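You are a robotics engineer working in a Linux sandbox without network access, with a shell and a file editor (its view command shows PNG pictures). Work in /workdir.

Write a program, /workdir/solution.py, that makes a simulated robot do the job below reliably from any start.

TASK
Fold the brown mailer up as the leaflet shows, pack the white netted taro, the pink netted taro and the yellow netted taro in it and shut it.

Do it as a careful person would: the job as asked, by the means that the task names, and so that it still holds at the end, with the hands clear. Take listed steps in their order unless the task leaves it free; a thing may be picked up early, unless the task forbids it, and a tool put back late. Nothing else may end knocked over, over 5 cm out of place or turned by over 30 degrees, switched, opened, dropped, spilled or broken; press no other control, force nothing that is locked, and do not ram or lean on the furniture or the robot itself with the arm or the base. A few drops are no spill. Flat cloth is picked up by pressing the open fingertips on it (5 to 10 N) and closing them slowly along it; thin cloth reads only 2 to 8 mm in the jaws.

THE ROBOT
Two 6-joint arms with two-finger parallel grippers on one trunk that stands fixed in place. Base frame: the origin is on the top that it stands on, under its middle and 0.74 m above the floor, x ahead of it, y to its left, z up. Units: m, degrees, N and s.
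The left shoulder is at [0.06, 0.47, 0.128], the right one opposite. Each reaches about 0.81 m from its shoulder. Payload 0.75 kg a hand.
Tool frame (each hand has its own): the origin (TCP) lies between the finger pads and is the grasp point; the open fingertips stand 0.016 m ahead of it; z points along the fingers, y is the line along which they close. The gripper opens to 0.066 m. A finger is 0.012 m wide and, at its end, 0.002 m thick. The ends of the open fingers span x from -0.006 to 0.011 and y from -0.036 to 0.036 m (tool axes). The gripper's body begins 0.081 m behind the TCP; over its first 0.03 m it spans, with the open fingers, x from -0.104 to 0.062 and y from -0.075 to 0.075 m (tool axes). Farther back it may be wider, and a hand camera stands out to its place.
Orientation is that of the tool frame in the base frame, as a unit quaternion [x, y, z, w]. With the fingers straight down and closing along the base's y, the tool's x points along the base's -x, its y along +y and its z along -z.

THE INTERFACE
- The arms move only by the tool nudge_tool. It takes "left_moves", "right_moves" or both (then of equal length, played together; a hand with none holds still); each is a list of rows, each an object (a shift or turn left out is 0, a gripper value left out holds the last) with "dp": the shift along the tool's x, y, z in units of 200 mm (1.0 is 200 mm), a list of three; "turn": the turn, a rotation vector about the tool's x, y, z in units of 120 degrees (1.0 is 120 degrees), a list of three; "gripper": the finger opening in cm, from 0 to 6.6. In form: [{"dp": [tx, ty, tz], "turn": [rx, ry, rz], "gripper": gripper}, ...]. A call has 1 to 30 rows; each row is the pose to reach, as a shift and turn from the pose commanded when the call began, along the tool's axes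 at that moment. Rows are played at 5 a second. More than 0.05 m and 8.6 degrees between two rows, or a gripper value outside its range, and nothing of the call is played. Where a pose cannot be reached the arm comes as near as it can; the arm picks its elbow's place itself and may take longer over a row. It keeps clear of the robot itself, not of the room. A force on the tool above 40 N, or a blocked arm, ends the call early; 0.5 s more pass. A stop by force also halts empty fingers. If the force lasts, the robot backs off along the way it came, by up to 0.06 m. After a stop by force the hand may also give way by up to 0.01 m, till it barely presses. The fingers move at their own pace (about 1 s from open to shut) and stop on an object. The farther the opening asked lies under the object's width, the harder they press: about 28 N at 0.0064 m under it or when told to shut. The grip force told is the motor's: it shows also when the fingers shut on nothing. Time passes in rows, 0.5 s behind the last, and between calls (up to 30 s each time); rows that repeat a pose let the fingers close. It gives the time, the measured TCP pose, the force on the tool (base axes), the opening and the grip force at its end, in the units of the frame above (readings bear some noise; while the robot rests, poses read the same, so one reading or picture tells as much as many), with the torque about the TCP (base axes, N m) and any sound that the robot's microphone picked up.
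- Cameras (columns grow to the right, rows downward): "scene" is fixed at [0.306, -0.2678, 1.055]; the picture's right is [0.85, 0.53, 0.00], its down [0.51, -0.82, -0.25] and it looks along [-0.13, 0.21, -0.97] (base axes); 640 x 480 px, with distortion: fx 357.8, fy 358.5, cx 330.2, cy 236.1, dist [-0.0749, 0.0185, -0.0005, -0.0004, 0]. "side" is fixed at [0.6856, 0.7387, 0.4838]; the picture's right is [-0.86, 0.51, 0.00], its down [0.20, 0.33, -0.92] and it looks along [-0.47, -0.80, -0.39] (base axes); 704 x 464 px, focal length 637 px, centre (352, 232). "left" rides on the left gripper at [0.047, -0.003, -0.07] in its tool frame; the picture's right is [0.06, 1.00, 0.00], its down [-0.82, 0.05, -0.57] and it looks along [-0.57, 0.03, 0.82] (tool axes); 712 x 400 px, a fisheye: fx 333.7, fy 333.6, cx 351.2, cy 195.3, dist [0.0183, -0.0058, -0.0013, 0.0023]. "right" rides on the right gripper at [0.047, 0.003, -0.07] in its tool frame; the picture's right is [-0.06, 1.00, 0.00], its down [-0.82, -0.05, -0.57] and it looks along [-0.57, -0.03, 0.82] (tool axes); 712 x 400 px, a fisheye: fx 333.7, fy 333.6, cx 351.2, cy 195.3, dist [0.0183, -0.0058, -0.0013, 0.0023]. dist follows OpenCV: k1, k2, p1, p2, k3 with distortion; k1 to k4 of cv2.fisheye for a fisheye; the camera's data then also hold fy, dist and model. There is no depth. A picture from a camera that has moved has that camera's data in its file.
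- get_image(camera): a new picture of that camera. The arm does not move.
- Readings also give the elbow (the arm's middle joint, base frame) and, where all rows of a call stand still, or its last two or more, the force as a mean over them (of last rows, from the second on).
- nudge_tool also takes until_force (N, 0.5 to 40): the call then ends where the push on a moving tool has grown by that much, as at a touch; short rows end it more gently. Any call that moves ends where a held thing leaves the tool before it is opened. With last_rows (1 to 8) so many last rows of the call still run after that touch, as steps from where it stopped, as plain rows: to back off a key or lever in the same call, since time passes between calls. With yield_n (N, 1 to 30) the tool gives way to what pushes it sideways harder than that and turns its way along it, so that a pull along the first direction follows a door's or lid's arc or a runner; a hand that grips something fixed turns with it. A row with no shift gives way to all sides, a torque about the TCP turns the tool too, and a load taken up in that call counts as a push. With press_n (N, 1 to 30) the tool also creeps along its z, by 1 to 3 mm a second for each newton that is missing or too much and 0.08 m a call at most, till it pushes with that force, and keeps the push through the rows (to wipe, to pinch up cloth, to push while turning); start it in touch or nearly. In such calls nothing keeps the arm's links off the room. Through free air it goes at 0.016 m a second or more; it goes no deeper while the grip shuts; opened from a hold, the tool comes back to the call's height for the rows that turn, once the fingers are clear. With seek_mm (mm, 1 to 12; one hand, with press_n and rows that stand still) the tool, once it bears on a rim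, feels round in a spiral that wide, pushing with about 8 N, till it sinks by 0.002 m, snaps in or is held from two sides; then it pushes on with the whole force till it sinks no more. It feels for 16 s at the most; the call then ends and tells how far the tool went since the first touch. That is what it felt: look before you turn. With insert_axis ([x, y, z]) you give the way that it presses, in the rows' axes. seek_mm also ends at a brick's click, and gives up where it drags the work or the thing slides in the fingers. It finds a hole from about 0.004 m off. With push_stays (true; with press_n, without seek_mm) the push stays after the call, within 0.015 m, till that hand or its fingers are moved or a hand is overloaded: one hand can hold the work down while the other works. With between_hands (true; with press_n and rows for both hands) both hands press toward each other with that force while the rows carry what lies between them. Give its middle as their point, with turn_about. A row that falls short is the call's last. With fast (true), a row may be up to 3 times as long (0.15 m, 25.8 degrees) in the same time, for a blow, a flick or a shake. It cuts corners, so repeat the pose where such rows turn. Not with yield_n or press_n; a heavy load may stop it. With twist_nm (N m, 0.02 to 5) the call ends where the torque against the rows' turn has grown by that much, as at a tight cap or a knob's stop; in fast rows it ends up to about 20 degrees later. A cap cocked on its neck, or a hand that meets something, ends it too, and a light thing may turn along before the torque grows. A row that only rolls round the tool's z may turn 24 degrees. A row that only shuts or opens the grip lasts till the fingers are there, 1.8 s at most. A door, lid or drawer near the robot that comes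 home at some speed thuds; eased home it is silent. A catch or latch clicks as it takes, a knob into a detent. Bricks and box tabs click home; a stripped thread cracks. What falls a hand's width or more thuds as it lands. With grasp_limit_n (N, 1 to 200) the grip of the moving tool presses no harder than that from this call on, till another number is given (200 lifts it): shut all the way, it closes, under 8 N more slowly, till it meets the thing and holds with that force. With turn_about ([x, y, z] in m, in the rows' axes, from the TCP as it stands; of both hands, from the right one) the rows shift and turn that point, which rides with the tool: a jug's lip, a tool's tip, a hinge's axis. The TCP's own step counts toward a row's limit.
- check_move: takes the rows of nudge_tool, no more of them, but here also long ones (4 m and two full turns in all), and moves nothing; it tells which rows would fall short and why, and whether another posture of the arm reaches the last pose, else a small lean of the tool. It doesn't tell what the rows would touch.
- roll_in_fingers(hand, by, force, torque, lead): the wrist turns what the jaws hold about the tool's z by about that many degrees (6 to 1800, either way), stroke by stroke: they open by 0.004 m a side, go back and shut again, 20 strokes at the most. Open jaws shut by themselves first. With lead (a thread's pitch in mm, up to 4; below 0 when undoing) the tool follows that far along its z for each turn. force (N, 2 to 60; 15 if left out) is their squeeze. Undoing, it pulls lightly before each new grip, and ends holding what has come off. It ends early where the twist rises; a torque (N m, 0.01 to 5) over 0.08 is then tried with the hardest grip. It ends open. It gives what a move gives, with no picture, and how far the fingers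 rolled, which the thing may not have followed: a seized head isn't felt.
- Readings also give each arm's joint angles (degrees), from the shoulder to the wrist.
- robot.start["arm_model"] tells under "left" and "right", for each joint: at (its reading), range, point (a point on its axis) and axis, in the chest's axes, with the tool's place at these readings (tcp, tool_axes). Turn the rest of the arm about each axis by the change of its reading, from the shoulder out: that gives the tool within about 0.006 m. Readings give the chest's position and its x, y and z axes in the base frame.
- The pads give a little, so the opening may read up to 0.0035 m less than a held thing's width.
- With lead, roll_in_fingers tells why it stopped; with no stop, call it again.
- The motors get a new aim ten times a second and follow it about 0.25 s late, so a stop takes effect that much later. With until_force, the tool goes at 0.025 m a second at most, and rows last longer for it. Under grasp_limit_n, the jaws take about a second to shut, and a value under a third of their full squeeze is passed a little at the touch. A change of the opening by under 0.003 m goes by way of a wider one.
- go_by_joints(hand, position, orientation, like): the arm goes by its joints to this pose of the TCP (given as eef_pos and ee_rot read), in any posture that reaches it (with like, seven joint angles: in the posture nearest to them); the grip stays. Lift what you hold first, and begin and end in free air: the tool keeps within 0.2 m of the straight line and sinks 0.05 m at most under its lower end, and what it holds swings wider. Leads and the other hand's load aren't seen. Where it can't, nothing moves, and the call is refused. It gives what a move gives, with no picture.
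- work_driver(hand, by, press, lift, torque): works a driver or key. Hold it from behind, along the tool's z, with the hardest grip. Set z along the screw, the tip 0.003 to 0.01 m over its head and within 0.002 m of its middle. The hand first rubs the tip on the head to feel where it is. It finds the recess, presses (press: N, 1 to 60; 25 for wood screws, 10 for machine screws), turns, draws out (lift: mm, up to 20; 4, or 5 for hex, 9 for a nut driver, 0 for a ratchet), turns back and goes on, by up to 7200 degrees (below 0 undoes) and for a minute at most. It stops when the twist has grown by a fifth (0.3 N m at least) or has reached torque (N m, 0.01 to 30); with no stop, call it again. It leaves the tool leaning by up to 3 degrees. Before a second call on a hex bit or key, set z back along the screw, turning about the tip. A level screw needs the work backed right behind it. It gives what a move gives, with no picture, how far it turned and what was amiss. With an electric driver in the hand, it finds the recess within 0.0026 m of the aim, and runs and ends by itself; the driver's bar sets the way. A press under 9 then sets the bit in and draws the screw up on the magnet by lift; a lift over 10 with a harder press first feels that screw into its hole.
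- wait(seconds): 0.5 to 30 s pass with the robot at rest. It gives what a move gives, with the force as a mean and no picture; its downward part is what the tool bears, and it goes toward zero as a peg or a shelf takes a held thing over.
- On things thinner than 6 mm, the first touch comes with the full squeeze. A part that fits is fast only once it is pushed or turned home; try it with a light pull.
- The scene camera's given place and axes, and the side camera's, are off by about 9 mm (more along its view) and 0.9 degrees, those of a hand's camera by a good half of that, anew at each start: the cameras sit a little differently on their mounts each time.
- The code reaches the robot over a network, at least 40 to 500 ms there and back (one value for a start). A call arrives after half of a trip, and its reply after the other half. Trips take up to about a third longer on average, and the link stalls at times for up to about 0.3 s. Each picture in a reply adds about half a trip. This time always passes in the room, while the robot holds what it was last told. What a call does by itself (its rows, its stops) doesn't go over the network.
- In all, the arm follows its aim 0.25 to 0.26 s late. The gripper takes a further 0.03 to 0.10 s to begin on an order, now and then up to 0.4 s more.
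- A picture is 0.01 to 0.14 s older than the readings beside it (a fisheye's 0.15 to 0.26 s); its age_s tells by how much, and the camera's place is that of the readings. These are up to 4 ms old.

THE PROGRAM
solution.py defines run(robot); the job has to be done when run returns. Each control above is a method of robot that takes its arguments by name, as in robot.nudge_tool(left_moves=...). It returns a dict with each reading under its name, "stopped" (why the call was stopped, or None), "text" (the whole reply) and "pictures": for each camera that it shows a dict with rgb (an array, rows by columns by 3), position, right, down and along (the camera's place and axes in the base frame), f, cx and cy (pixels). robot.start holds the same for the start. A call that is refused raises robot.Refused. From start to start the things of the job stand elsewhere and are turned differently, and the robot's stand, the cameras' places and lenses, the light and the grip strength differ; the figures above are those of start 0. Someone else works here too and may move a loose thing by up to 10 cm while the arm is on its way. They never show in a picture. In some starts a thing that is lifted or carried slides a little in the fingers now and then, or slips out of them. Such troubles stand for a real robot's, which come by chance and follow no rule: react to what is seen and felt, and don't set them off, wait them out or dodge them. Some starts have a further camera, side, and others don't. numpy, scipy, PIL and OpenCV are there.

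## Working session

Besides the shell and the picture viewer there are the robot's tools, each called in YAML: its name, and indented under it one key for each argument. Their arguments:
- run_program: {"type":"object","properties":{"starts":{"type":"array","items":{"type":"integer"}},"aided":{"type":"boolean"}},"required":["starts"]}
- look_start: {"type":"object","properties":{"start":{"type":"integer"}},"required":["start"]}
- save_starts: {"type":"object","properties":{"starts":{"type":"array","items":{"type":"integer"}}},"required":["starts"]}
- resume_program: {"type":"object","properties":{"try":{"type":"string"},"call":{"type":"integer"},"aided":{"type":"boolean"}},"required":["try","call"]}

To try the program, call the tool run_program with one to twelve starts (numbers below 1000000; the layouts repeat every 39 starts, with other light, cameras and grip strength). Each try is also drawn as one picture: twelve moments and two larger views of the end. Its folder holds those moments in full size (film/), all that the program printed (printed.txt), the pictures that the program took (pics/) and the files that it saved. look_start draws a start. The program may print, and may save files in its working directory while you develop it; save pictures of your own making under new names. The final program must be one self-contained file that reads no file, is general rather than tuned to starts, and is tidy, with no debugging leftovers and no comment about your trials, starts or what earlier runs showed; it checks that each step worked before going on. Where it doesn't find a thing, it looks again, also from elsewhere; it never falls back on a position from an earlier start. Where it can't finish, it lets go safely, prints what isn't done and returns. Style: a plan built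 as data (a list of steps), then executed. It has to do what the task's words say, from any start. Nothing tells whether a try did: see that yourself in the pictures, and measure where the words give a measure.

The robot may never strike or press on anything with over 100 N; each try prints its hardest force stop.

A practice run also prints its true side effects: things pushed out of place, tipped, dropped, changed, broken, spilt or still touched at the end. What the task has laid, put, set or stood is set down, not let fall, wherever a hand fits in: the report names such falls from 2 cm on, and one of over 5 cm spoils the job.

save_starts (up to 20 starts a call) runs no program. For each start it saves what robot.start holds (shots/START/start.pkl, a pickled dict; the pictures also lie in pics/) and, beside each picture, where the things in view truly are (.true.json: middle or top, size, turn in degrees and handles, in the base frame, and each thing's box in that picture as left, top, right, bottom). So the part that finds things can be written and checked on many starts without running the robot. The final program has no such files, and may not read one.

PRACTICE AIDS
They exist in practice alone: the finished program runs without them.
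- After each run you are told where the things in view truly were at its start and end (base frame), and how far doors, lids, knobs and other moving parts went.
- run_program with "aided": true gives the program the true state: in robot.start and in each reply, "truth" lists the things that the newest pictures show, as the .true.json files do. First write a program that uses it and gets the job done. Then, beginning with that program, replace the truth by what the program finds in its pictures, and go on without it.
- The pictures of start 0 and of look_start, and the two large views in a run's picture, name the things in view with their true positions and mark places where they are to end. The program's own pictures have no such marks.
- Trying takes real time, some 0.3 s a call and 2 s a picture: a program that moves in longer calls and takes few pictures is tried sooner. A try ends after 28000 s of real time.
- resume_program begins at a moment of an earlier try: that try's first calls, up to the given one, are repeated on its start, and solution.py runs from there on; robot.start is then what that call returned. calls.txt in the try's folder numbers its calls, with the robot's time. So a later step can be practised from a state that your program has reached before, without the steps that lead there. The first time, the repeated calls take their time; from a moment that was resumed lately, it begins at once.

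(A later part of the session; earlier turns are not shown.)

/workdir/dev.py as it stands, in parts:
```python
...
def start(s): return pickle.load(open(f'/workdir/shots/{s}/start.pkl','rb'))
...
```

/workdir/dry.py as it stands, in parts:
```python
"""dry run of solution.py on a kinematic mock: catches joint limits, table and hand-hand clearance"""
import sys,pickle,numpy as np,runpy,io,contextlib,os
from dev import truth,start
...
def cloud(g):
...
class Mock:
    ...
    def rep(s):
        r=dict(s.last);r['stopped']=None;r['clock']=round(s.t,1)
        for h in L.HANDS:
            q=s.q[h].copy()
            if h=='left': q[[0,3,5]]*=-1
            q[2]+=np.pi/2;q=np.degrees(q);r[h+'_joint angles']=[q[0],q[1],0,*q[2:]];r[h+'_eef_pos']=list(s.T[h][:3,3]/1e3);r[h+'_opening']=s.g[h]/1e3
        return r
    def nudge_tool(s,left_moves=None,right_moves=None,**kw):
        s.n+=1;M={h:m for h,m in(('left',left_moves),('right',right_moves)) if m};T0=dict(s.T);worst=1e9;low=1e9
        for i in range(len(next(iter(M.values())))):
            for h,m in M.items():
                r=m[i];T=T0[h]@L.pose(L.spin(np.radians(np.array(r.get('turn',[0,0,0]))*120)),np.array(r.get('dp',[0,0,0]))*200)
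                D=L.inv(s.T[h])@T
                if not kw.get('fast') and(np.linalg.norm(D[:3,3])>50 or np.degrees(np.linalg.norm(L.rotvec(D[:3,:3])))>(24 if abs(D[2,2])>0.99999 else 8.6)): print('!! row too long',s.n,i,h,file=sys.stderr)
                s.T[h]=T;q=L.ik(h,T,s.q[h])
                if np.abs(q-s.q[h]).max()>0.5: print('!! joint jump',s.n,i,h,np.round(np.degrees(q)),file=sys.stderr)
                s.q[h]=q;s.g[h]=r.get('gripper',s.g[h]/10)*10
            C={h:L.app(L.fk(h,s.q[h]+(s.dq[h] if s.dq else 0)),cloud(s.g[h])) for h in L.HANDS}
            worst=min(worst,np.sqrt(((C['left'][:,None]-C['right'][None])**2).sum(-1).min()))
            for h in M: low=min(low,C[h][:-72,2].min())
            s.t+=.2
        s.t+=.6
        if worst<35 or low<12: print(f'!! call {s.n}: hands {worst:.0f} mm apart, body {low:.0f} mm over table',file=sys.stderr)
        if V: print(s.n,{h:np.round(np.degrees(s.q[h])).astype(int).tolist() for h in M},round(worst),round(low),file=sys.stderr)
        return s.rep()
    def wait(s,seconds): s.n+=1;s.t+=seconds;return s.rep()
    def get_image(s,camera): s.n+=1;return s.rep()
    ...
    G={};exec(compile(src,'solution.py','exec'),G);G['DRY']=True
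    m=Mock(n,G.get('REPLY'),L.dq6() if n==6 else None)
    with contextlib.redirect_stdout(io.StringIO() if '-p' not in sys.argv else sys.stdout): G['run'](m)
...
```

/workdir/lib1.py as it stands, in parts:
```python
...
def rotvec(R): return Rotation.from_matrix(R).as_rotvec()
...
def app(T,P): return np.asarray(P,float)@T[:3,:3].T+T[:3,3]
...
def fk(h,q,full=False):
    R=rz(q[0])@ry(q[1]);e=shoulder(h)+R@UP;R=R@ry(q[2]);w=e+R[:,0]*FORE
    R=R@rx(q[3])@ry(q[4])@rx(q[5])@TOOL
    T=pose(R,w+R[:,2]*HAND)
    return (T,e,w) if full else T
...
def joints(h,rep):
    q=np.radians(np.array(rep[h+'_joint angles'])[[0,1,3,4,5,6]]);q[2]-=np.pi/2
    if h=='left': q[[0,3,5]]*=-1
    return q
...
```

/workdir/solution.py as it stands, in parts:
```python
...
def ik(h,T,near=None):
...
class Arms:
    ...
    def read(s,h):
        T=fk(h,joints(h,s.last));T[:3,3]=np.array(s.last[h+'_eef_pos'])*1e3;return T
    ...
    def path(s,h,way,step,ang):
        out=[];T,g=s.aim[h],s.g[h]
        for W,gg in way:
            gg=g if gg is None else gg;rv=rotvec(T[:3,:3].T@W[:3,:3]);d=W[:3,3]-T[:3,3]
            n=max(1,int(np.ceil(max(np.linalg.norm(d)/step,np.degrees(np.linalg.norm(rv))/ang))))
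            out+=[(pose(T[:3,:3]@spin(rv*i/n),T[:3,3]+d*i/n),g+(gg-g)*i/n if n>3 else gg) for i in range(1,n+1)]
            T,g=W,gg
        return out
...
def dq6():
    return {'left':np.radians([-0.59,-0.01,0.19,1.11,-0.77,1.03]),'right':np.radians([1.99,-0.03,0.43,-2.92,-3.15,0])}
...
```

run_program:
  starts: [6,44]
  aided: true

```text
start 6: the program ran to its end; ended at 95 s after 69 calls; force stops 0; side effects: none; picture: runs/010_start6/film.png
truly, at the start (base frame, m): brown mailer middle [0.242, -0.009, 0.002], turned 87.0 degrees; white netted taro middle [0.17, -0.352, 0.017], turned 163.0 degrees; brown mailer inside top [0.238, -0.009, 0.003], turned 87.0 degrees; pink netted taro middle [0.031, -0.23, 0.017], turned 146.0 degrees; yellow netted taro middle [0.046, 0.275, 0.018], turned 176.0 degrees; brown mailer front wall middle [0.329, -0.014, 0.002], turned to 0.0 degrees (shut 90.0, open 0.0); brown mailer left front ear middle [0.321, -0.134, 0.002], turned to -0.0 degrees (shut 90.0, open 0.0); brown mailer right front ear middle [0.335, 0.105, 0.002], turned to -0.0 degrees (shut 90.0, open 0.0); brown mailer back wall middle [0.154, -0.004, 0.002], turned to -0.0 degrees (shut 90.0, open 0.0); brown mailer left outer wall middle [0.234, -0.139, 0.002], turned to -0.0 degrees (shut 90.0, open 0.0); brown mailer right outer wall middle [0.249, 0.12, 0.002], turned to -0.0 degrees (shut 90.0, open 0.0); brown mailer left wall top middle [0.232, -0.174, 0.002], turned to 0.0 degrees (shut 90.0, open 0.0); brown mailer right wall top middle [0.251, 0.155, 0.002], turned to 0.0 degrees (shut 90.0, open 0.0); brown mailer left back ear middle [0.148, -0.124, 0.002], turned to 0.0 degrees (shut 90.0, open 0.0); brown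 mailer right back ear middle [0.162, 0.115, 0.002], turned to 0.0 degrees (shut 90.0, open 0.0); brown mailer left inner wall middle [0.23, -0.208, 0.002], turned to 0.0 degrees (shut 90.0, open 0.0)
truly, at the end (base frame, m): brown mailer middle [0.242, -0.009, 0.002], turned 87.0 degrees; white netted taro middle [0.17, -0.352, 0.017], turned 163.0 degrees; brown mailer inside top [0.238, -0.009, 0.003], turned 87.0 degrees; pink netted taro middle [0.031, -0.23, 0.017], turned 146.0 degrees; yellow netted taro middle [0.046, 0.275, 0.018], turned 176.0 degrees; brown mailer left front ear middle [0.321, -0.134, 0.002], turned to -0.0 degrees (shut 90.0, open 0.0); brown mailer left inner wall middle [0.23, -0.208, 0.002], turned to 0.0 degrees (shut 90.0, open 0.0); brown mailer left wall top middle [0.232, -0.174, 0.002], turned to 0.0 degrees (shut 90.0, open 0.0); brown mailer left outer wall middle [0.234, -0.139, 0.002], turned to -0.0 degrees (shut 90.0, open 0.0); brown mailer front wall middle [0.329, -0.014, 0.002], turned to 0.0 degrees (shut 90.0, open 0.0); brown mailer right front ear middle [0.335, 0.105, 0.002], turned to -0.0 degrees (shut 90.0, open 0.0); brown mailer right inner wall middle [0.253, 0.189, 0.002], turned to 0.0 degrees (shut 90.0, open 0.0); brown mailer right wall top middle [0.251, 0.155, 0.002], turned to 0.0 degrees (shut 90.0, open 0.0); brown mailer right outer wall middle [0.249, 0.12, 0.002], turned to -0.0 degrees (shut 90.0, open 0.0); brown mailer left back ear middle [0.148, -0.124, 0.002], turned to 0.0 degrees (shut 90.0, open 0.0); brown mailer right back ear middle [0.162, 0.115, 0.002], turned to 0.0 degrees (shut 90.0, open 0.0)
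truly, parts that move: brown mailer front wall turns from 90 (shut) to 0 (open) degrees: 0 at the start, 0 to 0 on the way, 0 at the end; brown mailer left front ear turns from 90 (shut) to 0 (open) degrees: -0 at the start, -0 to -0 on the way, -0 at the end; brown mailer right front ear turns from 90 (shut) to 0 (open) degrees: -0 at the start, -0 to -0 on the way, -0 at the end; brown mailer back wall turns from 90 (shut) to 0 (open) degrees: -0 at the start, -0 to -0 on the way, -0 at the end; brown mailer left outer wall turns from 90 (shut) to 0 (open) degrees: -0 at the start, -0 to -0 on the way, -0 at the end; brown mailer right outer wall turns from 90 (shut) to 0 (open) degrees: -0 at the start, -0 to -0 on the way, -0 at the end; brown mailer left wall top turns from 90 (shut) to 0 (open) degrees: 0 at the start, 0 to 0 on the way, 0 at the end; brown mailer right wall top turns from 90 (shut) to 0 (open) degrees: 0 at the start, 0 to 0 on the way, 0 at the end

start 44: the program ran to its end; ended at 109 s after 69 calls; force stops 0; side effects: none; picture: runs/010_start44/film.png
truly, at the start (base frame, m): brown mailer middle [0.197, 0.126, 0.002], turned 83.0 degrees; white netted taro middle [0.277, -0.214, 0.017], turned -166.0 degrees; brown mailer inside top [0.193, 0.126, 0.003], turned 83.0 degrees; pink netted taro middle [0.12, -0.236, 0.017], turned -148.0 degrees; yellow netted taro middle [0.216, 0.404, 0.018], turned 175.0 degrees; brown mailer left front ear middle [0.268, -0.004, 0.002], turned to -0.0 degrees (shut 90.0, open 0.0); brown mailer front wall middle [0.284, 0.115, 0.002], turned to 0.0 degrees (shut 90.0, open 0.0); brown mailer left outer wall middle [0.181, -0.003, 0.002], turned to -0.0 degrees (shut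 90.0, open 0.0); brown mailer left wall top middle [0.176, -0.038, 0.002], turned to 0.0 degrees (shut 90.0, open 0.0); brown mailer left inner wall middle [0.172, -0.072, 0.002], turned to 0.0 degrees (shut 90.0, open 0.0); brown mailer right front ear middle [0.299, 0.234, 0.002], turned to -0.0 degrees (shut 90.0, open 0.0); brown mailer right outer wall middle [0.214, 0.255, 0.002], turned to -0.0 degrees (shut 90.0, open 0.0); brown mailer left back ear middle [0.096, 0.018, 0.002], turned to 0.0 degrees (shut 90.0, open 0.0); brown mailer right wall top middle [0.218, 0.289, 0.002], turned to 0.0 degrees (shut 90.0, open 0.0); brown mailer right inner wall middle [0.223, 0.323, 0.002], turned to 0.0 degrees (shut 90.0, open 0.0); brown mailer back wall middle [0.11, 0.137, 0.002], turned to -0.0 degrees (shut 90.0, open 0.0)
truly, at the end (base frame, m): brown mailer middle [0.197, 0.126, 0.002], turned 83.0 degrees; white netted taro middle [0.277, -0.214, 0.017], turned -166.0 degrees; brown mailer inside top [0.193, 0.126, 0.003], turned 83.0 degrees; pink netted taro middle [0.12, -0.236, 0.017], turned -148.0 degrees; yellow netted taro middle [0.216, 0.404, 0.018], turned 175.0 degrees; brown mailer right front ear middle [0.299, 0.234, 0.002], turned to -0.0 degrees (shut 90.0, open 0.0); brown mailer front wall middle [0.284, 0.115, 0.002], turned to 0.0 degrees (shut 90.0, open 0.0); brown mailer right outer wall middle [0.214, 0.255, 0.002], turned to -0.0 degrees (shut 90.0, open 0.0); brown mailer right wall top middle [0.218, 0.289, 0.002], turned to 0.0 degrees (shut 90.0, open 0.0); brown mailer left front ear middle [0.268, -0.004, 0.002], turned to -0.0 degrees (shut 90.0, open 0.0); brown mailer right inner wall middle [0.223, 0.323, 0.002],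 turned to 0.0 degrees (shut 90.0, open 0.0); brown mailer left inner wall middle [0.172, -0.072, 0.002], turned to 0.0 degrees (shut 90.0, open 0.0); brown mailer left wall top middle [0.176, -0.038, 0.002], turned to 0.0 degrees (shut 90.0, open 0.0); brown mailer left outer wall middle [0.181, -0.003, 0.002], turned to -0.0 degrees (shut 90.0, open 0.0); brown mailer right back ear middle [0.127, 0.256, 0.002], turned to 0.0 degrees (shut 90.0, open 0.0); brown mailer back wall middle [0.11, 0.137, 0.002], turned to -0.0 degrees (shut 90.0, open 0.0)
truly, parts that move: brown mailer left front ear turns from 90 (shut) to 0 (open) degrees: -0 at the start, -0 to -0 on the way, -0 at the end; brown mailer front wall turns from 90 (shut) to 0 (open) degrees: 0 at the start, 0 to 0 on the way, 0 at the end; brown mailer left outer wall turns from 90 (shut) to 0 (open) degrees: -0 at the start, -0 to -0 on the way, -0 at the end; brown mailer left wall top turns from 90 (shut) to 0 (open) degrees: 0 at the start, 0 to 0 on the way, 0 at the end; brown mailer left inner wall turns from 90 (shut) to 0 (open) degrees: 0 at the start, 0 to 0 on the way, 0 at the end; brown mailer right front ear turns from 90 (shut) to 0 (open) degrees: -0 at the start, -0 to -0 on the way, -0 at the end; brown mailer right outer wall turns from 90 (shut) to 0 (open) degrees: -0 at the start, -0 to -0 on the way, -0 at the end; brown mailer left back ear turns from 90 (shut) to 0 (open) degrees: 0 at the start, 0 to 0 on the way, 0 at the end
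```

```bash
cd /workdir && cat > fr1.py <<'EOF'
import pickle,numpy as np,lib1 as L
from dry import cloud
np.set_printoptions(precision=2,suppress=True,linewidth=170)
def jac(h,q):
    T=L.fk(h,q);J=np.zeros((6,6))
    for j in range(6):
        d=np.zeros(6);d[j]=1e-5;U=L.fk(h,q+d);J[:3,j]=(U[:3,3]-T[:3,3])/1e-5/1e3;J[3:,j]=L.rotvec(U[:3,:3]@T[:3,:3].T)/1e-5
    return J
for s in (6,44):
    log=pickle.load(open(f'runs/010_start{s}/fr.pkl','rb'))
    for h in L.HANDS:
        Q=np.degrees([q[h] for q,r in log]);M=np.degrees([L.joints(h,r) for q,r in log]);E=M-Q
        tau=np.array([jac(h,L.joints(h,r)).T@np.r_[r[h+'_ft_force'],r[h+'_wrist_torque']] for q,r in log])
        print(s,h)
        for a in (0,22,44):
            i=np.arange(a+1,a+22);D=Q[i]-Q[i-1];o=[]
            for j in range(6):
                up=E[i][D[:,j]>2,j];dn=E[i][D[:,j]<-2,j]
                o.append(f'{np.median(up):+.2f}/{np.median(dn):+.2f}({up.std():.2f})')
            print('  ',' '.join(o),' kp',np.array([np.polyfit(np.radians(E[i,j]),tau[i,j],1)[0] for j in range(6)]).round(0))
        if s==6 and h=='right':
            for i in list(range(1,14))+list(range(23,36)):
                C={k:L.app(L.fk(k,L.joints(k,log[i][1])),cloud(66)) for k in L.HANDS};C2={k:L.app(L.fk(k,log[i][0][k]),cloud(66)) for k in L.HANDS}
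                dd=lambda C:np.sqrt(((C['left'][:,None]-C['right'][None])**2).sum(-1).min())
                print(i,Q[i]-Q[i-1],E[i],round(dd(C2)),round(dd(C)))
EOF
python fr1.py
```

```text
6 left
   +0.00/+0.50(0.00) -0.90/+0.50(0.04) +0.10/+1.20(0.00) -0.95/-0.45(0.05) -0.40/+0.05(0.08) +nan/+nan(nan)  kp [ 40.  14. 191.  33. 103.  10.]
   -0.05/+0.45(0.72) -0.60/+0.90(0.17) -0.10/+0.70(0.49) -0.80/-0.15(0.00) -0.05/+0.20(0.35) +0.05/+0.60(0.05)  kp [-6. 69. 70. 21. 86. 10.]
   +0.05/+0.60(0.24) -1.25/-0.35(0.05) +0.25/+1.50(0.15) -0.70/-0.20(0.05) -0.40/-0.20(0.15) -0.60/+0.20(0.00)  kp [ 25.  73. 138.  33. -13.   5.]
6 right
   -0.30/+0.50(0.04) -0.30/+1.10(0.12) -0.60/+0.40(0.16) -0.50/+0.20(0.00) +0.20/+0.10(0.17) -0.35/+0.60(0.25)  kp [ 39.  38. 146.   9.  14.  10.]
   -0.20/+0.30(0.13) +nan/+1.80(nan) -1.10/-0.25(0.05) -0.50/-0.10(0.10) +0.20/+0.50(0.09) +0.10/+0.80(0.12)  kp [ 57.  76. 153.  39. 126.  14.]
   -0.10/+0.70(0.12) -0.15/+0.60(0.08) -0.35/+0.90(0.08) -0.40/-0.10(0.00) +0.30/+0.75(0.10) +0.00/+0.60(0.10)  kp [ 46.  61. 131. -15.  22.  10.]
1 [-3. -3.  3.  1.  1.  0.] [ 0.5  1.1 -0.7 -0.6  0.1  0.2] 209 208
2 [-3.   0.   3.  -3.  -0.4 -0.4] [ 0.2  0.9 -0.8  0.2  0.3  0.3] 244 240
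3 [ 3. -1.  0.  0. -3.  3.] [-0.4  1.1 -0.6  0.1  0.5 -0.6] 239 238
4 [ 3.  -1.  -1.  -1.  -0.4 -3. ] [-0.3  0.9  0.4 -0.1  0.2  0.5] 229 231
5 [ 0.   1.  -0.4  0.4  1.   3. ] [-0.2  0.1  0.1 -0.6  0.3 -0.1] 217 224
6 [-0.4 -3.   0.   0.4  1.   1. ] [ 0.1  1.   0.1 -0.3  0.1  0.1] 230 231
7 [ 0.4  0.   0.4  0.  -3.   1. ] [-0.1  0.8 -0.2 -0.2  0.1  0.1] 217 218
8 [ 1.  1. -3. -1.  0. -1.] [-0.3 -0.2  0.7  0.1  0.1  0.5] 188 193
9 [ 0.4  3.   1.   3.  -0.4  0. ] [-0.2 -0.1 -0.4 -0.5  0.5  0.5] 176 179
10 [-1.   1.  -0.4  1.   3.  -1. ] [ 0.5 -0.4  0.  -0.3 -0.1  0.5] 194 192
11 [ 3.  3.  3. -1. -3.  0.] [-0.3 -0.3 -0.5 -0.1  0.   0.4] 192 191
12 [-3.  -3.   0.   0.4  0.  -3. ] [ 0.5  1.1 -0.3 -0.4  0.2  0.7] 199 198
13 [-1.  -1.  -0.4  1.   3.  -1. ] [ 0.5  1.1  0.  -0.3  0.2  0.5] 228 225
23 [-3.  0.  0. -1. -1. -3.] [ 1.5  1.6 -0.4 -1.4  1.   1.3] 20 13
24 [ 3.  1.  1.  0.  3. -1.] [-0.2  0.5 -1.1 -0.5  0.2  0.7] 41 35
25 [ 0.4  1.   1.  -3.   3.   1. ] [-0.4  0.2 -1.2 -0.1 -0.   0.1] 29 27
26 [-3.   1.   0.4 -0.4 -3.   3. ] [ 0.3  0.3 -1.2 -0.3  0.5  0.1] 49 48
27 [ 0.  -0.4 -1.  -0.4  0.4 -3. ] [ 0.3  0.8 -0.6 -0.1  0.2  0.7] 35 35
28 [ 1.  -0.4  3.   0.4  0.4 -0.4] [-0.3  1.1 -1.1 -0.5  0.   0.6] 47 46
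29 [-1.   0.  -0.4  3.   1.  -1. ] [ 0.3  1.1 -0.7 -0.6  0.1  0.5] 45 45
30 [ 0.  -3.  -0.4 -3.   1.  -0.4] [ 0.3  1.8 -0.3  0.2  0.1  0.6] 44 44
31 [-1.   0.4 -1.   1.  -1.   0.4] [ 0.2  1.3 -0.1 -0.5  0.5  0.2] 41 42
32 [ 3.   0.   0.  -0.4 -3.   0. ] [-0.2  1.2 -0.7 -0.2  0.8  0.2] 16 16
33 [-3.  -0.4  0.4  1.   0.   0.4] [ 0.1  1.6 -1.1 -0.6  0.2  0.1] 37 35
34 [-1.  -0.4 -0.4  1.   1.  -1. ] [ 0.3  1.7 -0.8 -0.4  0.1  0.8] 38 37
35 [ 0.   1.  -3.   0.   1.   0.4] [ 0.3  0.7 -0.1 -0.4  0.1  0.4] 41 37
44 left
   -0.30/+0.30(0.08) -0.15/+1.00(0.05) -0.30/+0.40(0.00) -0.10/+0.00(0.10) -0.00/+0.40(0.12) +nan/+nan(nan)  kp [ 33.  34. 196.  20.  92.   8.]
   -0.15/+0.35(0.08) -0.05/+1.70(0.15) -0.80/+0.10(0.21) -0.10/+0.20(0.00) +0.20/+0.30(0.00) -0.50/-0.10(0.20)  kp [-17.  26. 129.  -2.  85.   6.]
   -0.30/+0.10(0.09) -0.50/+0.55(0.20) -0.20/+0.70(0.00) -0.30/+0.10(0.19) -0.05/+0.20(0.19) -0.50/+0.10(0.00)  kp [ 19.  59. 139.  28. -30.   1.]
44 right
   -0.45/+0.25(0.11) -1.00/+0.40(0.17) +0.20/+1.15(0.14) +0.20/+0.50(0.00) -0.40/-0.30(0.24) -0.45/+0.20(0.25)  kp [ 18.  42. 147.  -2.  -9.   9.]
   -0.45/+0.00(0.19) +nan/+0.80(nan) +0.30/+0.60(0.38) -0.05/+0.30(0.15) -0.00/+0.10(0.17) -0.60/-0.10(0.10)  kp [-21.  51.  75.  23. 144.  10.]
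   -0.20/+0.40(0.09) -1.15/-0.25(0.11) +0.30/+1.50(0.11) -0.45/+0.05(0.15) -0.50/+0.05(0.00) +0.30/+1.10(0.27)  kp [ 47.  42. 136. -11.  45.   6.]
numpy/_core/fromnumeric.py:3860: RuntimeWarning: Mean of empty slice.
  return _methods._mean(a, axis=axis, dtype=dtype,
numpy/_core/_methods.py:144: RuntimeWarning: invalid value encountered in scalar divide
  ret = ret.dtype.type(ret / rcount)
numpy/_core/_methods.py:222: RuntimeWarning: Degrees of freedom <= 0 for slice
  ret = _var(a, axis=axis, dtype=dtype, out=out, ddof=ddof,
numpy/_core/_methods.py:180: RuntimeWarning: invalid value encountered in divide
  arrmean = um.true_divide(arrmean, div, out=arrmean,
numpy/_core/_methods.py:214: RuntimeWarning: invalid value encountered in scalar divide
  ret = ret.dtype.type(ret / rcount)
```

```bash
cd /workdir && cat > core.py <<'EOF'
import cv2
import numpy as np
from scipy.spatial.transform import Rotation

# ---------------------------------------------------------------- geometry (mm, 4x4 poses)

HANDS = ('left', 'right')
SIDE = {'left': 1, 'right': -1}
OTHER = {'left': 'right', 'right': 'left'}


class Failed(Exception):
    """A step did not work."""


def sind(a):
    return np.sin(np.radians(a))


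def cosd(a):
    return np.cos(np.radians(a))


def rx(a):
    c, s = np.cos(a), np.sin(a)
    return np.array([[1, 0, 0], [0, c, -s], [0, s, c]])


def ry(a):
    c, s = np.cos(a), np.sin(a)
    return np.array([[c, 0, s], [0, 1, 0], [-s, 0, c]])


def rz(a):
    c, s = np.cos(a), np.sin(a)
    return np.array([[c, -s, 0], [s, c, 0], [0, 0, 1]])


def spin(v):
    return cv2.Rodrigues(np.asarray(v, float).reshape(3, 1))[0]


def rotvec(R):
    return Rotation.from_matrix(R).as_rotvec()


def pose(R=np.eye(3), p=(0, 0, 0)):
    T = np.eye(4)
    T[:3, :3], T[:3, 3] = R, p
    return T


def inv(T):
    return pose(T[:3, :3].T, -T[:3, :3].T @ T[:3, 3])


def apply(T, points):
    return np.asarray(points, float) @ T[:3, :3].T + T[:3, 3]


def about(point, axis, degrees):
    """The turn about a line."""
    R = spin(np.radians(degrees) * np.asarray(axis, float))
    return pose(R, point - R @ np.asarray(point, float))


def shift(x, y, z):
    return pose(p=(x, y, z))


def flat(x, y, yaw):
    return pose(rz(np.radians(yaw)), (x, y, 0))


def yaw_of(T):
    return np.degrees(np.arctan2(T[1, 0], T[0, 0]))


def wrap(degrees, period=360):
    return (degrees + period / 2) % period - period / 2


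# ---------------------------------------------------------------- the arms

UPPER_ARM, FOREARM, HAND = np.array([59.55, 0, 300]), 300., 199.7
TOOL = np.array([[0, 0, 1], [0, 1, 0], [-1, 0, 0.]])
LIMITS = np.radians([[-175, 175], [-104, 70], [-88, 88], [-175, 175], [-105, 126], [-175, 175]])
OPEN = 66.


def shoulder(hand):
    return np.array([60, 470 * SIDE[hand], 128.])


def forward(hand, q):
    R = rz(q[0]) @ ry(q[1])
    elbow = shoulder(hand) + R @ UPPER_ARM
    R = R @ ry(q[2])
    wrist = elbow + R[:, 0] * FOREARM
    R = R @ rx(q[3]) @ ry(q[4]) @ rx(q[5]) @ TOOL
    return pose(R, wrist + R[:, 2] * HAND)


def inverse(hand, T, near=None):
    """The joint angles for a tool pose, or None where it is out of reach."""
    w = T[:3, 3] - T[:3, 2] * HAND - shoulder(hand)
    d, upper = np.linalg.norm(w), np.linalg.norm(UPPER_ARM)
    if not 60 < d < upper + FOREARM - 1:
        return None
    waist, rise = np.arctan2(w[1], w[0]), np.arctan2(w[2], np.hypot(w[0], w[1]))
    b = np.arctan2(UPPER_ARM[2], UPPER_ARM[0]) - rise - np.arccos((upper**2 + d*d - FOREARM**2) / (2*upper*d))
    c = -rise + np.arccos((FOREARM**2 + d*d - upper**2) / (2*FOREARM*d))
    M = (rz(waist) @ ry(c)).T @ T[:3, :3] @ TOOL.T
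    pitch, roll, twist = np.arccos(np.clip(M[0, 0], -1, 1)), np.arctan2(M[1, 0], -M[2, 0]), np.arctan2(M[0, 1], M[0, 2])
    ways = [np.array([waist, b, c - b, roll, pitch, twist]),
            np.array([waist, b, c - b, roll + np.pi, -pitch, twist + np.pi])]
    if near is None:
        return ways[0]
    for q in ways:
        q[3::2] += 2*np.pi * np.round((near[3::2] - q[3::2]) / (2*np.pi))
    return min(ways, key=lambda q: np.abs(q - near).sum())


def joints(hand, reply):
    """The motors' angles in a reply, refined by the more finely read tool position."""
    q = np.radians(np.array(reply[hand + '_joint angles'], float)[[0, 1, 3, 4, 5, 6]])
    q[2] -= np.pi / 2
    if hand == 'left':
        q[[0, 3, 5]] *= -1
    p = forward(hand, q)[:3, 3]
    J = np.array([(forward(hand, q + 1e-5 * e)[:3, 3] - p) / 1e-5 for e in np.eye(6)]).T
    miss = np.array(reply[hand + '_eef_pos']) * 1e3 - p
    return q + J.T @ np.linalg.solve(J @ J.T + 3600 * np.eye(3), miss)


class Arm:
    """One arm: its calibration, its aim, and a model of the play that friction leaves in its joints."""

    def __init__(self, hand, reply):
        self.hand = hand
        self.offset = np.zeros(6)       # true angle minus read angle
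        self.sag = np.zeros(6)          # read angle minus commanded angle, without friction
        self.way = np.zeros(6)          # side of its play on which each joint lies, -1 to 1
        self.read = joints(hand, reply)
        self.grip = min(OPEN, reply[hand + '_opening'] * 1e3)
        self.pressing = False
        self.halt()

    def halt(self):
        """The command is now the measured pose."""
        self.sent = self.read.copy()
        self.aim = self.true()

    def true(self):
        return forward(self.hand, self.read + self.offset)

    def play(self, q):
        outward = forward(self.hand, q)[:2, 2] @ (np.cos(q[0]), np.sin(q[0]))
        elbow = (ry(q[1]) @ UPPER_ARM)[0]
        return 0.92 * np.radians([0.3, max(0.3, 0.48 + 0.0016 * elbow), 0.43 + 0.2 * outward, 0.22, 0.08, 0.33])

    def commands(self, path):
        """For true poses, the joint commands that lead there and the sides of the play that they take up."""
        out, way, sent = [], self.way.copy(), self.sent
        at = inverse(self.hand, self.aim, self.read) - self.offset if self.pressing else self.read.copy()
        for T, grip in path:
            q = inverse(self.hand, T, at + self.offset)
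            if q is None:
                raise Failed(f'the {self.hand} arm cannot reach {np.round(T[:3, 3])}')
            q = q - self.offset
            moves = np.abs(q - at) > np.radians(0.07)
            way = np.where(moves, np.sign(q - at), way)
            at = np.where(moves, q, at)
            sent = np.where(moves, q - self.sag + self.play(q) * way, sent)
            if (sent < LIMITS[:, 0]).any() or (sent > LIMITS[:, 1]).any():
                raise Failed(f'the {self.hand} arm meets a joint limit {np.round(np.degrees(sent))}')
            out.append((T, grip, sent, way))
        return out

    def observe(self, reply, learn):
        before, self.read = self.read, joints(self.hand, reply)
        if learn and not self.pressing:
            lag, play = self.read - self.sent, self.play(self.read)
            moved = np.abs(self.read - before) > np.radians(0.1)
            self.sag = np.where(moved, lag + play * self.way, np.clip(self.sag, lag - play, lag + play))


class Arms:
    """Moves the hands along true poses."""

    def __init__(self, robot):
        self.robot, self.reply = robot, robot.start
        self.arm = {h: Arm(h, robot.start) for h in HANDS}

    def __getitem__(self, hand):
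        return self.arm[hand]

    def force(self, hand):
        return np.array(self.reply[hand + '_ft_force'])

    def opening(self, hand):
        return self.reply[hand + '_opening'] * 1e3

    def rows(self, hand, waypoints, step, turn):
        out, T, grip = [], self[hand].aim, self[hand].grip
        for w in waypoints:
            W, goal = w if isinstance(w, tuple) else (w, grip)
            W = T if W is None else W
            rv, d = rotvec(T[:3, :3].T @ W[:3, :3]), W[:3, 3] - T[:3, 3]
            n = max(1, int(np.ceil(max(np.linalg.norm(d) / step, np.degrees(np.linalg.norm(rv)) / turn) - 1e-6)))
            out += [(pose(T[:3, :3] @ spin(rv * i / n), T[:3, 3] + d * i / n), grip + (goal - grip) * i / n)
                    for i in range(1, n + 1)]
            T, grip = W, goal
        return out

    def move(self, waypoints, step=30, turn=5.5, rest=0, **options):
        """waypoints: for each hand a list of poses or of (pose, opening). Returns why it was stopped, or None."""
        paths = {h: self.rows(h, w, step, turn) for h, w in waypoints.items()}
        n = max(map(len, paths.values())) + rest
        paths = {h: p + p[-1:] * (n - len(p)) for h, p in paths.items()}
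        for h, p in paths.items():
            self[h].commands(p)
        for first in range(0, n, 30):
            plans, moves = {h: self[h].commands(p[first:first + 30]) for h, p in paths.items()}, {}
            for h, plan in plans.items():
                back = inv(forward(h, self[h].sent))
                steps = [(back @ forward(h, sent), grip) for _, grip, sent, _ in plan]
                moves[h + '_moves'] = [{'dp': (D[:3, 3] / 200).tolist(),
                                        'turn': (np.degrees(rotvec(D[:3, :3])) / 120).tolist(),
                                        'gripper': float(np.clip(grip / 10, 0, 6.6))} for D, grip in steps]
            self.reply = self.robot.nudge_tool(**moves, **options)
            stopped = self.reply['stopped'] or next((k for k in self.reply if 'out of reach' in k), None)
            for h, plan in plans.items():
                self[h].aim, self[h].grip, self[h].sent, self[h].way = plan[-1]
            for h in HANDS:
                self[h].observe(self.reply, h in plans and not stopped)
                if stopped:
                    self[h].halt()
            if stopped:
                return stopped
        return None

    def go(self, waypoints, **options):
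        stopped = self.move(waypoints, **options)
        if stopped:
            raise Failed('a move was stopped: ' + stopped)

    def settle(self, *hands, within=0.8):
        for _ in range(3):
            off = [h for h in hands if np.linalg.norm(self[h].true()[:3, 3] - self[h].aim[:3, 3]) > within]
            if not off:
                return
            self.go({h: [self[h].aim] for h in off})

    def jump(self, hand, T):
        """Goes through free air by the joints; this also sets the command exactly."""
        arm = self[hand]
        q = inverse(hand, T) - arm.offset
        M, like = forward(hand, q), q.copy()
        if hand == 'left':
            like[[0, 3, 5]] *= -1
        like = np.insert(np.degrees(like) + (0, 0, 90, 0, 0, 0), 2, 0)
        self.reply = self.robot.go_by_joints(hand=hand, position=(M[:3, 3] / 1e3).tolist(), like=like.tolist(),
                                             orientation=Rotation.from_matrix(M[:3, :3]).as_quat().tolist())
        arm.way, arm.sent, arm.aim = np.sign(q - arm.read), q, T
        arm.observe(self.reply, not self.reply['stopped'])
        if self.reply['stopped']:
            arm.halt()


DOWN = np.array([[0, 1, 0], [1, 0, 0], [0, 0, -1.]])
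MIRROR = np.diag([-1., 1, 1, 1])


def fingers(point, heading, tilt=0, swing=0, across=0, edge=2.7):
    """The tool pose with a fingertip at a point. The fingers close along the heading and point down, tilted toward
    the heading and swung toward the tool's x; across and edge place the point along the tool's y and x."""
    R = rz(np.radians(heading)) @ DOWN @ rx(-np.radians(tilt)) @ ry(np.radians(swing))
    return pose(R, np.asarray(point, float) - R @ (edge, across, 16))


def mirrored(T, side):
    """A tool pose laid out for the mailer's right side, for either side."""
    return T if side > 0 else MIRROR @ T @ np.diag([1., -1, 1, 1])

EOF
cat > devkit.py <<'EOF'

# ================================================================ development aids
import pickle, base64, time
SH={'right front ear':'RFe','left front ear':'LFe','right back ear':'RBe','left back ear':'LBe','front wall':'F','back wall':'B','lid':'lid','right outer wall':'Ro','left outer wall':'Lo','right wall top':'Rt','left wall top':'Lt','right inner wall':'Ri','left inner wall':'Li','right lid wing':'Rw','left lid wing':'Lw','tuck flap':'tuck'}
class Counted:
    def __init__(s,r,n=0): s.r=r;s.n=n;s.start=r.start;s.Refused=r.Refused;s.truth=r.start.get('truth');s.last=r.start;s.prev={}
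    def __getattr__(s,k):
        f=getattr(s.r,k)
        def g(**kw):
            s.n+=1;o=f(**kw);s.last=o
            if o.get('truth'): s.truth=o['truth']
            if o.get('sound'): print('   sound',o['sound'])
            return o
        return g
def true_box(truth):
    F={'front wall':(0,-56.5),'back wall':(0,56.5),'left outer wall':(-98.3,0),'right outer wall':(98.3,0)};a=[];b=[];y=None
    for t in truth:
        if t['name']=='brown mailer': y=np.radians(t['yaw']);a.append(0);b.append(complex(*t['centre'][:2])*1e3)
        elif t['name'][13:] in F: a.append(complex(*F[t['name'][13:]]));b.append(complex(*t['pivot'][:2])*1e3)
    a=np.array(a);b=np.array(b);r=((b-b.mean())*np.conj(a-a.mean())).sum()+(np.exp(1j*y)*4000 if y is not None else 0);r/=abs(r);c=b.mean()-r*a.mean()
    return pose(rz(np.angle(r)),[c.real,c.imag,0])
def show(tag,A,B=None,hs=(),across=0,edge=2.7,all=False):
    o=[];R=A.robot
    for t in R.truth or []:
        n=t['name'];k=SH.get(n[13:],n[13:])
        if n=='brown mailer': k='box';v=f"[{t['centre'][0]*1e3:.0f} {t['centre'][1]*1e3:.0f} {t['centre'][2]*1e3:.0f} y{t['yaw']:.0f} t{t['tilt']}]";ch=R.prev.get(k)!=v
        elif 'now' in t: v=t['now'];ch=abs(v-R.prev.get(k,0))>0.7 or (all and abs(v)>0.7)
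        else: continue
        if ch or (all and k=='box'): R.prev[k]=v;o.append(f'{k}={v}')
    o.sort(key=lambda a:(a[:3]!='box',a))
    for h in hs:
        P=[edge,across,16];tip=apply(inv(B)@A[h].true(),P);aim=apply(inv(B)@A[h].aim,P);f=lambda v,d=0:'('+' '.join(f'{x:.{d}f}' for x in v)+')'
        o.append(f'| {h[0]} {f(tip)} e{f(tip-aim,1)} F{f(B[:3,:3].T@A.force(h))} g{A.opening(h):.0f}')
    print(f"[{tag} #{R.n}]",' '.join(o))
def mark(name,A,**more):
    R=A.robot
    pickle.dump(dict(n=R.n,arm={h:A[h].__dict__ for h in HANDS},reply={k:v for k,v in A.reply.items() if k!='pictures'},more=more),open(f'mark_{name}.pkl','wb'))
def resume(robot):
    S=pickle.loads(base64.b64decode(STATE));R=Counted(robot,S['n']);A=Arms(R)
    for h in HANDS: A[h].__dict__.update(S['arm'][h])
    return R,A,S['more']
DQ6={'left':np.radians([-0.59,-0.01,0.19,1.11,-0.77,1.03]),'right':np.radians([1.99,-0.03,0.43,-2.92,-3.15,0])}
EOF
cat > mk.py <<'EOF'
"""mk.py exp.py [RUN MARK [START]]: builds solution.py, embedding a saved state"""
import sys,glob,base64,pickle,os,subprocess
parts=[p for p in ('core.py','see.py','steps.py','devkit.py') if os.path.exists(p)]
src=''.join(open(p).read() for p in parts);n='6'
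if len(sys.argv)>3:
    run=sorted(glob.glob(f'runs/{int(sys.argv[2]):03d}_start'+(sys.argv[4] if len(sys.argv)>4 else '*')))[0];b=open(f'{run}/mark_{sys.argv[3]}.pkl','rb').read()
    src+=f"STATE={base64.b64encode(b)!r}\n";print('resume',run.split('/')[1],'call',pickle.loads(b)['n'])
open('solution.py','w').write(src+open(sys.argv[1]).read())
EOF
python - <<'EOF'
s=open('/workdir/dry.py').read()
s=s.replace("m=Mock(n,G.get('REPLY'),L.dq6() if n==6 else None)","""S=pickle.loads(base64.b64decode(G['STATE'])) if 'STATE' in G else None
    m=Mock(n,S and S['reply'],L.dq6() if n==6 else None)
    if S:
        m.n=S['n']
        for h in L.HANDS: m.q[h]=S['arm'][h]['sent'];m.T[h]=L.fk(h,m.q[h]);S['arm'][h]['read']=m.q[h];S['arm'][h]['sag']=np.zeros(6)
        G['STATE']=base64.b64encode(pickle.dumps(S))
    G['Arm'].play=lambda s,q:np.zeros(6)""").replace("import sys,","import base64,sys,")
s=s.replace("    def wait(","""    def go_by_joints(s,hand,position,orientation,like):
        s.n+=1;s.T[hand]=L.pose(L.Rotation.from_quat(orientation).as_matrix(),np.array(position)*1e3);s.q[hand]=L.ik(hand,s.T[hand]);s.t+=3;return s.rep()
    def wait(""").replace("worst<35 or low<12","worst<18 or low<10")
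open('/workdir/dry.py','w').write(s)
EOF
cat > e1.py <<'EOF'
def run(robot):
    R=Counted(robot);A=Arms(R);B=true_box(R.truth)
    for h in HANDS:
        A[h].offset=DQ6[h];A.jump(h,fingers((330,330*SIDE[h],200),90))
    R.get_image(camera='scene');show('park',A,B,HANDS)
    L=A['left']
    A.go({'left':[B@fingers((0,20,60),0),B@fingers((0,20,12),0)]});show('over',A,B,['left']);A.settle('left');show('over',A,B,['left'])
    L.pressing=True
    A.go({'left':[B@fingers((0,20,-3),0)]},step=5);show('press',A,B,['left'])
    C=flat(280,0,90)
    A.go({'left':[C@fingers((0,20,-3),0)]},step=5,turn=2);show('drag',A,C,['left'])
    L.pressing=False
    A.go({'left':[C@fingers((0,20,40),0)]},step=15);show('up',A,C,['left'])
    B=true_box(R.truth);mark('dragged',A)
    H=lambda z:B@fingers((78,20,z),90,0,0)
    H=lambda z:B@fingers((78,20,z),-90,0,-40,0,7.7)
    P=lambda v,z:B@fingers((-50,v,z),-90,-40,15,33,-2.3)
    arc=lambda a,r=50:P(-56.5-r*cosd(a),2+r*sind(a))
    A.go({'left':[(H(60),40),H(10)],'right':[P(-140,60),P(-140,-12)]});A.settle('left','right');show('rdy',A,B,['left'],0,7.7)
    L.pressing=True
    A.go({'left':[H(-4)]},step=5);show('hold',A,B,['left'],0,7.7)
    S=lambda t:show(t,A,B,['right'],33,-2.3)
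    A.go({'right':[P(-106,-12)]},step=10);S('in')
    a0=-10
    for a in (15,30,60,90,110,130):
        A.go({'right':[arc(b) for b in np.arange(a,a0,-10)[::-1]]});S(f'a{a}')
        a0=max(0,a-50)
        A.go({'right':[arc(b) for b in range(a-10,a0-1,-10)]});S('  rel')
    R.wait(seconds=5);show('wait',A)
    mark('front',A,B=B)
    R.get_image(camera='side')
EOF
python mk.py e1.py; python dry.py 6 -v 2>&1 | head -12;python dry.py 6
```

```text
4 {'left': [-70, 36, -16, -1, 70, -69]} 212 94
5 {'left': [-70, 37, -15, -1, 68, -69]} 235 79
6 {'left': [-66, 39, -17, -1, 69, -68]} 236 79
7 {'left': [-66, 36, -20, -1, 75, -68]} 222 93
8 {'left': [-56, 13, 37, -76, 24, 101], 'right': [37, 49, -28, 40, 93, 130]} 146 29
9 {'left': [-56, 15, 37, -82, 23, 108]} 151 24
10 {'right': [39, 44, -18, 42, 88, 129]} 135 29
11 {'right': [40, 42, -19, 41, 90, 131]} 127 39
12 {'right': [39, 43, -19, 41, 90, 131]} 130 47
13 {'right': [40, 40, -19, 41, 91, 132]} 122 51
14 {'right': [40, 43, -19, 41, 89, 130]} 125 43
15 {'right': [41, 36, -15, 42, 90, 134]} 109 52
dry ok 24 calls 46 s
```

run_program:
  starts: [6]
  aided: true

```text
start 6: the program ran to its end; ended at 51 s after 30 calls; force stops 0; side effects: taro box is still touched; picture: runs/011_start6/film.png
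truly, at the start (base frame, m): brown mailer middle [0.242, -0.009, 0.002], turned 87.0 degrees; white netted taro middle [0.17, -0.352, 0.017], turned 163.0 degrees; brown mailer inside top [0.238, -0.009, 0.003], turned 87.0 degrees; pink netted taro middle [0.031, -0.23, 0.017], turned 146.0 degrees; yellow netted taro middle [0.046, 0.275, 0.018], turned 176.0 degrees; brown mailer front wall middle [0.329, -0.014, 0.002], turned to 0.0 degrees (shut 90.0, open 0.0); brown mailer left front ear middle [0.321, -0.134, 0.002], turned to -0.0 degrees (shut 90.0, open 0.0); brown mailer right front ear middle [0.335, 0.105, 0.002], turned to -0.0 degrees (shut 90.0, open 0.0); brown mailer back wall middle [0.154, -0.004, 0.002], turned to -0.0 degrees (shut 90.0, open 0.0); brown mailer left outer wall middle [0.234, -0.139, 0.002], turned to -0.0 degrees (shut 90.0, open 0.0); brown mailer right outer wall middle [0.249, 0.12, 0.002], turned to -0.0 degrees (shut 90.0, open 0.0); brown mailer left wall top middle [0.232, -0.174, 0.002], turned to 0.0 degrees (shut 90.0, open 0.0); brown mailer right wall top middle [0.251, 0.155, 0.002], turned to 0.0 degrees (shut 90.0, open 0.0); brown mailer left back ear middle [0.148, -0.124, 0.002], turned to 0.0 degrees (shut 90.0, open 0.0); brown mailer right back ear middle [0.162, 0.115, 0.002], turned to 0.0 degrees (shut 90.0, open 0.0); brown mailer left inner wall middle [0.23, -0.208, 0.002], turned to 0.0 degrees (shut 90.0, open 0.0)
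truly, at the end (base frame, m): brown mailer middle [0.249, -0.016, 0.002], turned 78.0 degrees; white netted taro middle [0.17, -0.352, 0.017], turned 163.0 degrees; brown mailer inside top [0.245, -0.015, 0.003], turned 78.0 degrees; pink netted taro middle [0.031, -0.23, 0.017], turned 146.0 degrees; yellow netted taro middle [0.046, 0.275, 0.018], turned 176.0 degrees; brown mailer right outer wall middle [0.277, 0.111, 0.002], turned to 0.7 degrees (shut 90.0, open 0.0); brown mailer front wall middle [0.333, -0.034, 0.013], turned to 22.2 degrees (shut 90.0, open 0.0); brown mailer right back ear middle [0.19, 0.12, 0.002], turned to 1.4 degrees (shut 90.0, open 0.0); brown mailer right wall top middle [0.285, 0.145, 0.002], turned to -0.0 degrees (shut 90.0, open 0.0); brown mailer back wall middle [0.163, 0.003, 0.002], turned to 0.0 degrees (shut 90.0, open 0.0); brown mailer left front ear middle [0.306, -0.151, 0.013], turned to -0.0 degrees (shut 90.0, open 0.0); brown mailer right front ear middle [0.358, 0.083, 0.013], turned to -0.9 degrees (shut 90.0, open 0.0); brown mailer right inner wall middle [0.292, 0.178, 0.003], turned to -0.0 degrees (shut 90.0, open 0.0); brown mailer left outer wall middle [0.222, -0.143, 0.002], turned to -0.0 degrees (shut 90.0, open 0.0); brown mailer right lid wing middle [0.102, 0.129, 0.002], turned to 1.4 degrees (shut 90.0, open 0.0); brown mailer left wall top middle [0.214, -0.177, 0.002], turned to 0.0 degrees (shut 90.0, open 0.0)
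truly, parts that move: brown mailer front wall turns from 90 (shut) to 0 (open) degrees: 0 at the start, 0 to 50.7 on the way, 22.2 at the end; brown mailer left front ear turns from 90 (shut) to 0 (open) degrees: -0 at the start, -0 to -0 on the way, -0 at the end; brown mailer right front ear turns from 90 (shut) to 0 (open) degrees: -0 at the start, -0.9 to 1 on the way, -0.9 at the end; brown mailer back wall turns from 90 (shut) to 0 (open) degrees: -0 at the start, -0 to 1.5 on the way, 0 at the end; brown mailer left outer wall turns from 90 (shut) to 0 (open) degrees: -0 at the start, -0 to 0.1 on the way, -0 at the end; brown mailer right outer wall turns from 90 (shut) to 0 (open) degrees: -0 at the start, -0 to 5 on the way, 0.7 at the end; brown mailer left wall top turns from 90 (shut) to 0 (open) degrees: 0 at the start, 0 to 0 on the way, 0 at the end; brown mailer right wall top turns from 90 (shut) to 0 (open) degrees: 0 at the start, 0 to 0 on the way, -0 at the end
[park #3] box=[242 -9 2 y87 t0] | l (342 -69 194) e(-1.4 -0.2 -6.2) F(-3 -5 3) g66 | r (-314 -107 195) e(1.7 -0.1 -5.3) F(3 -5 2) g66
[over #4] | l (0 22 8) e(0.2 2.1 -4.2) F(-1 -1 3) g66
[over #7] | l (-0 20 13) e(-0.0 0.2 0.5) F(-2 -0 2) g66
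[press #8] | l (-0 20 3) e(-0.4 0.1 6.3) F(-0 1 12) g66
[drag #9] box=[266 -8 2 y88 t0] | l (-6 30 4) e(-6.4 10.4 6.5) F(5 8 7) g66
[up #10] box=[267 -8 2 y88 t0] | l (3 17 38) e(2.7 -2.9 -1.7) F(-0 0 -3) g66
[rdy #14] | l (79 21 9) e(1.1 1.0 -1.5) F(-3 -3 -4) g40
[hold #15] box=[267 -9 2 y88 t0] | l (76 18 4) e(-2.4 -1.7 8.2) F(6 3 14) g40
[in #16] | r (-51 -109 -11) e(-1.1 -2.7 1.2) F(7 -10 -2) g66
[a15 #17] box=[266 -10 5 y87 t2] F=11.6 RBe=1.7 Ro=2.0 Rw=1.4 | r (-53 -105 8) e(-3.4 -0.3 -6.8) F(1 -5 -6) g66
[  rel #18] F=10.8 | r (-52 -107 7) e(-1.9 -0.3 1.1) F(-8 8 -1) g66
[a30 #19] box=[265 -11 11 y86 t5] B=1.1 F=16.1 RBe=4.7 RFe=1.0 Ro=5.0 Rw=3.8 | r (-51 -105 23) e(-0.7 -5.5 -3.7) F(6 -10 -6) g66
[  rel #20] box=[265 -11 4 y86 t1] F=12.9 RBe=1.5 Ro=1.7 Rw=1.4 | r (-50 -106 10) e(0.1 0.4 7.6) F(-1 -4 0) g66
[a60 #21] box=[260 -13 11 y83 t5] F=35.6 RBe=4.7 Ro=5.0 Rw=4.0 | r (-55 -88 42) e(-5.2 -6.8 -3.1) F(5 -13 -4) g66
[  rel #22] box=[261 -13 2 y84 t0] B=0.2 F=22.6 RBe=1.4 Ro=0.8 Rw=1.4 | r (-43 -95 13) e(6.5 10.4 2.4) F(-7 7 -0) g66
[a90 #23] box=[250 -16 10 y78 t4] B=1.5 F=50.7 RBe=3.7 RFe=-0.7 Ro=4.0 Rw=3.2 | r (-56 -66 51) e(-5.6 -9.2 -0.8) F(4 -12 -3) g66
[  rel #24] box=[251 -16 2 y79 t1] B=0.6 F=37.5 RBe=1.4 Ro=0.8 Rw=1.4 | r (-42 -82 33) e(7.6 13.2 -0.8) F(-7 7 -1) g66
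[a110 #25] box=[249 -16 2 y78 t0] F=22.2 | r (-46 -38 55) e(4.2 1.4 5.9) F(7 -7 -1) g66
[  rel #26] | r (-51 -81 42) e(-0.9 0.9 -2.8) F(-6 7 0) g66
[a130 #27] | r (-49 -27 44) e(0.8 -2.4 4.0) F(7 -6 -1) g66
[  rel #28] | r (-50 -63 47) e(0.2 2.4 -4.1) F(-6 7 -1) g66
[wait #29]
```

```bash
cd /workdir && cat > e2.py <<'EOF'
def run(robot):
    R=Counted(robot);A=Arms(R);B=true_box(R.truth)
    for h in HANDS:
        A[h].offset=DQ6[h];A.jump(h,fingers((330,330*SIDE[h],200),90))
    R.get_image(camera='scene')
    L=A['left']
    A.go({'left':[B@fingers((0,20,60),0),B@fingers((0,20,14),0)]});A.settle('left')
    L.pressing=True
    A.go({'left':[B@fingers((0,20,-2),0)]},step=5);show('press',A,B,['left'])
    C=flat(310,0,90);G=C@fingers((0,20,-2),0)
    A.go({'left':[G]},step=8,turn=2);show('drag',A,C,['left'])
    e=(G-L.true())[:3,3]*(1,1,0)
    A.go({'left':[shift(*e)@G]},step=4,turn=2);show('drag',A,C,['left'])
    L.pressing=False
    A.go({'left':[shift(0,0,40)@L.true()]},step=15);show('up',A,C,['left'])
    B=true_box(R.truth);mark('dragged',A)
    W=lambda a,r=25,off=0:B@about((0,-56.5,1.5),(-1,0,0),a-90)@fingers((35,-56.5+off,1.5+r),90,0,22)
    S=lambda t:show(t,A,B,['left'])
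    W0=shift(0,0,-12)@W(30,28)
    A.go({'left':[shift(0,0,60)@W(60,90),(W0@shift(0,0,-60),50),W0]});A.settle('left');S('around')
    A.go({'left':[(W(30),3)]},step=3,rest=0);A.go({'left':[(None,0)]});S('shut')
    a0=30
    for a,t in ((60,0),(90,0),(90,10),(110,0),(125,0),(140,0)):
        A.go({'left':[W(b) for b in np.arange(a,a0,-5)[::-1]]});S(f'a{a}')
        if t: R.wait(seconds=t)
        a0=a-25
        A.go({'left':[W(b) for b in range(a-5,a0-1,-5)]});S('  back')
        A.go({'left':[(None,40)]},rest=2);show('  open',A,all=True)
        if a==90 and not t: R.get_image(camera='side')
        if a<140: A.go({'left':[(None,0)]})
    R.wait(seconds=10);show('wait',A,all=True)
    R.get_image(camera='side')
EOF
python mk.py e2.py; python dry.py 6 -v 2>&1 | sed -n '4,9p;24,40p'
```

```text
7 {'left': [-63, 41, -22, -1, 71, -65]} 233 80
8 {'left': [-63, 38, -25, -1, 77, -65]} 220 93
Traceback (most recent call last):
  File "/workdir/dry.py", line 70, in <module>
    with contextlib.redirect_stdout(io.StringIO() if '-p' not in sys.argv else sys.stdout): G['run'](m)
                                                                                            ~~~~~~~~^^^
```

```bash
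cd /workdir && python dry.py 6 -v 2>&1 | tail -3; cat > /tmp/t.py <<'EOF'
import sys; sys.path.insert(0,'/workdir')
from core import *
np.set_printoptions(precision=0,suppress=True)
B=flat(310,0,90)
for u in (35,70):
 for sw in (22,30,38):
  W=lambda a,r=25,off=0:B@about((0,-56.5,1.5),(-1,0,0),a-90)@fingers((u,-56.5+off,1.5+r),90,0,sw)
  print(u,sw,[None if inverse('left',T) is None else np.degrees(inverse('left',T)) for T in (W(30)@shift(0,0,-60),W(30),W(90),W(135))])
EOF
python /tmp/t.py
```

```text
  File "solution.py", line 169, in commands
    raise Failed(f'the {self.hand} arm cannot reach {np.round(T[:3, 3])}')
Failed: the left arm cannot reach [386.  49.  38.]
35 22 [None, None, array([ -49.,   29.,   -3.,  -19.,   48., -128.]), array([-67.,  24.,  23.,  88.,  27., 135.])]
35 30 [None, array([ -34.,   67.,  -50.,  -58.,  102., -139.]), array([ -47.,   27.,    4.,  -32.,   41., -115.]), array([-64.,  23.,  28., 116.,  22., 110.])]
35 38 [array([ -27.,   62.,  -44.,  -61.,  101., -135.]), array([ -32.,   60.,  -35.,  -62.,   93., -131.]), array([-44.,  26.,  10., -49.,  36., -98.]), array([-60.,  23.,  32., 151.,  22.,  78.])]
70 22 [None, array([ -32.,   68.,  -55.,  -53.,  111., -139.]), array([ -46.,   25.,    5.,  -21.,   46., -123.]), array([-65.,  20.,  30.,  97.,  26., 127.])]
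70 30 [array([ -26.,   67.,  -56.,  -57.,  111., -139.]), array([ -31.,   61.,  -38.,  -56.,  101., -132.]), array([ -43.,   23.,   11.,  -35.,   40., -109.]), array([-61.,  19.,  35., 128.,  22., 100.])]
70 38 [array([ -24.,   58.,  -36.,  -59.,  101., -130.]), array([ -29.,   56.,  -26.,  -61.,   94., -126.]), array([-41.,  23.,  16., -52.,  36., -92.]), array([-57.,  19.,  39., 161.,  25.,  71.])]
```

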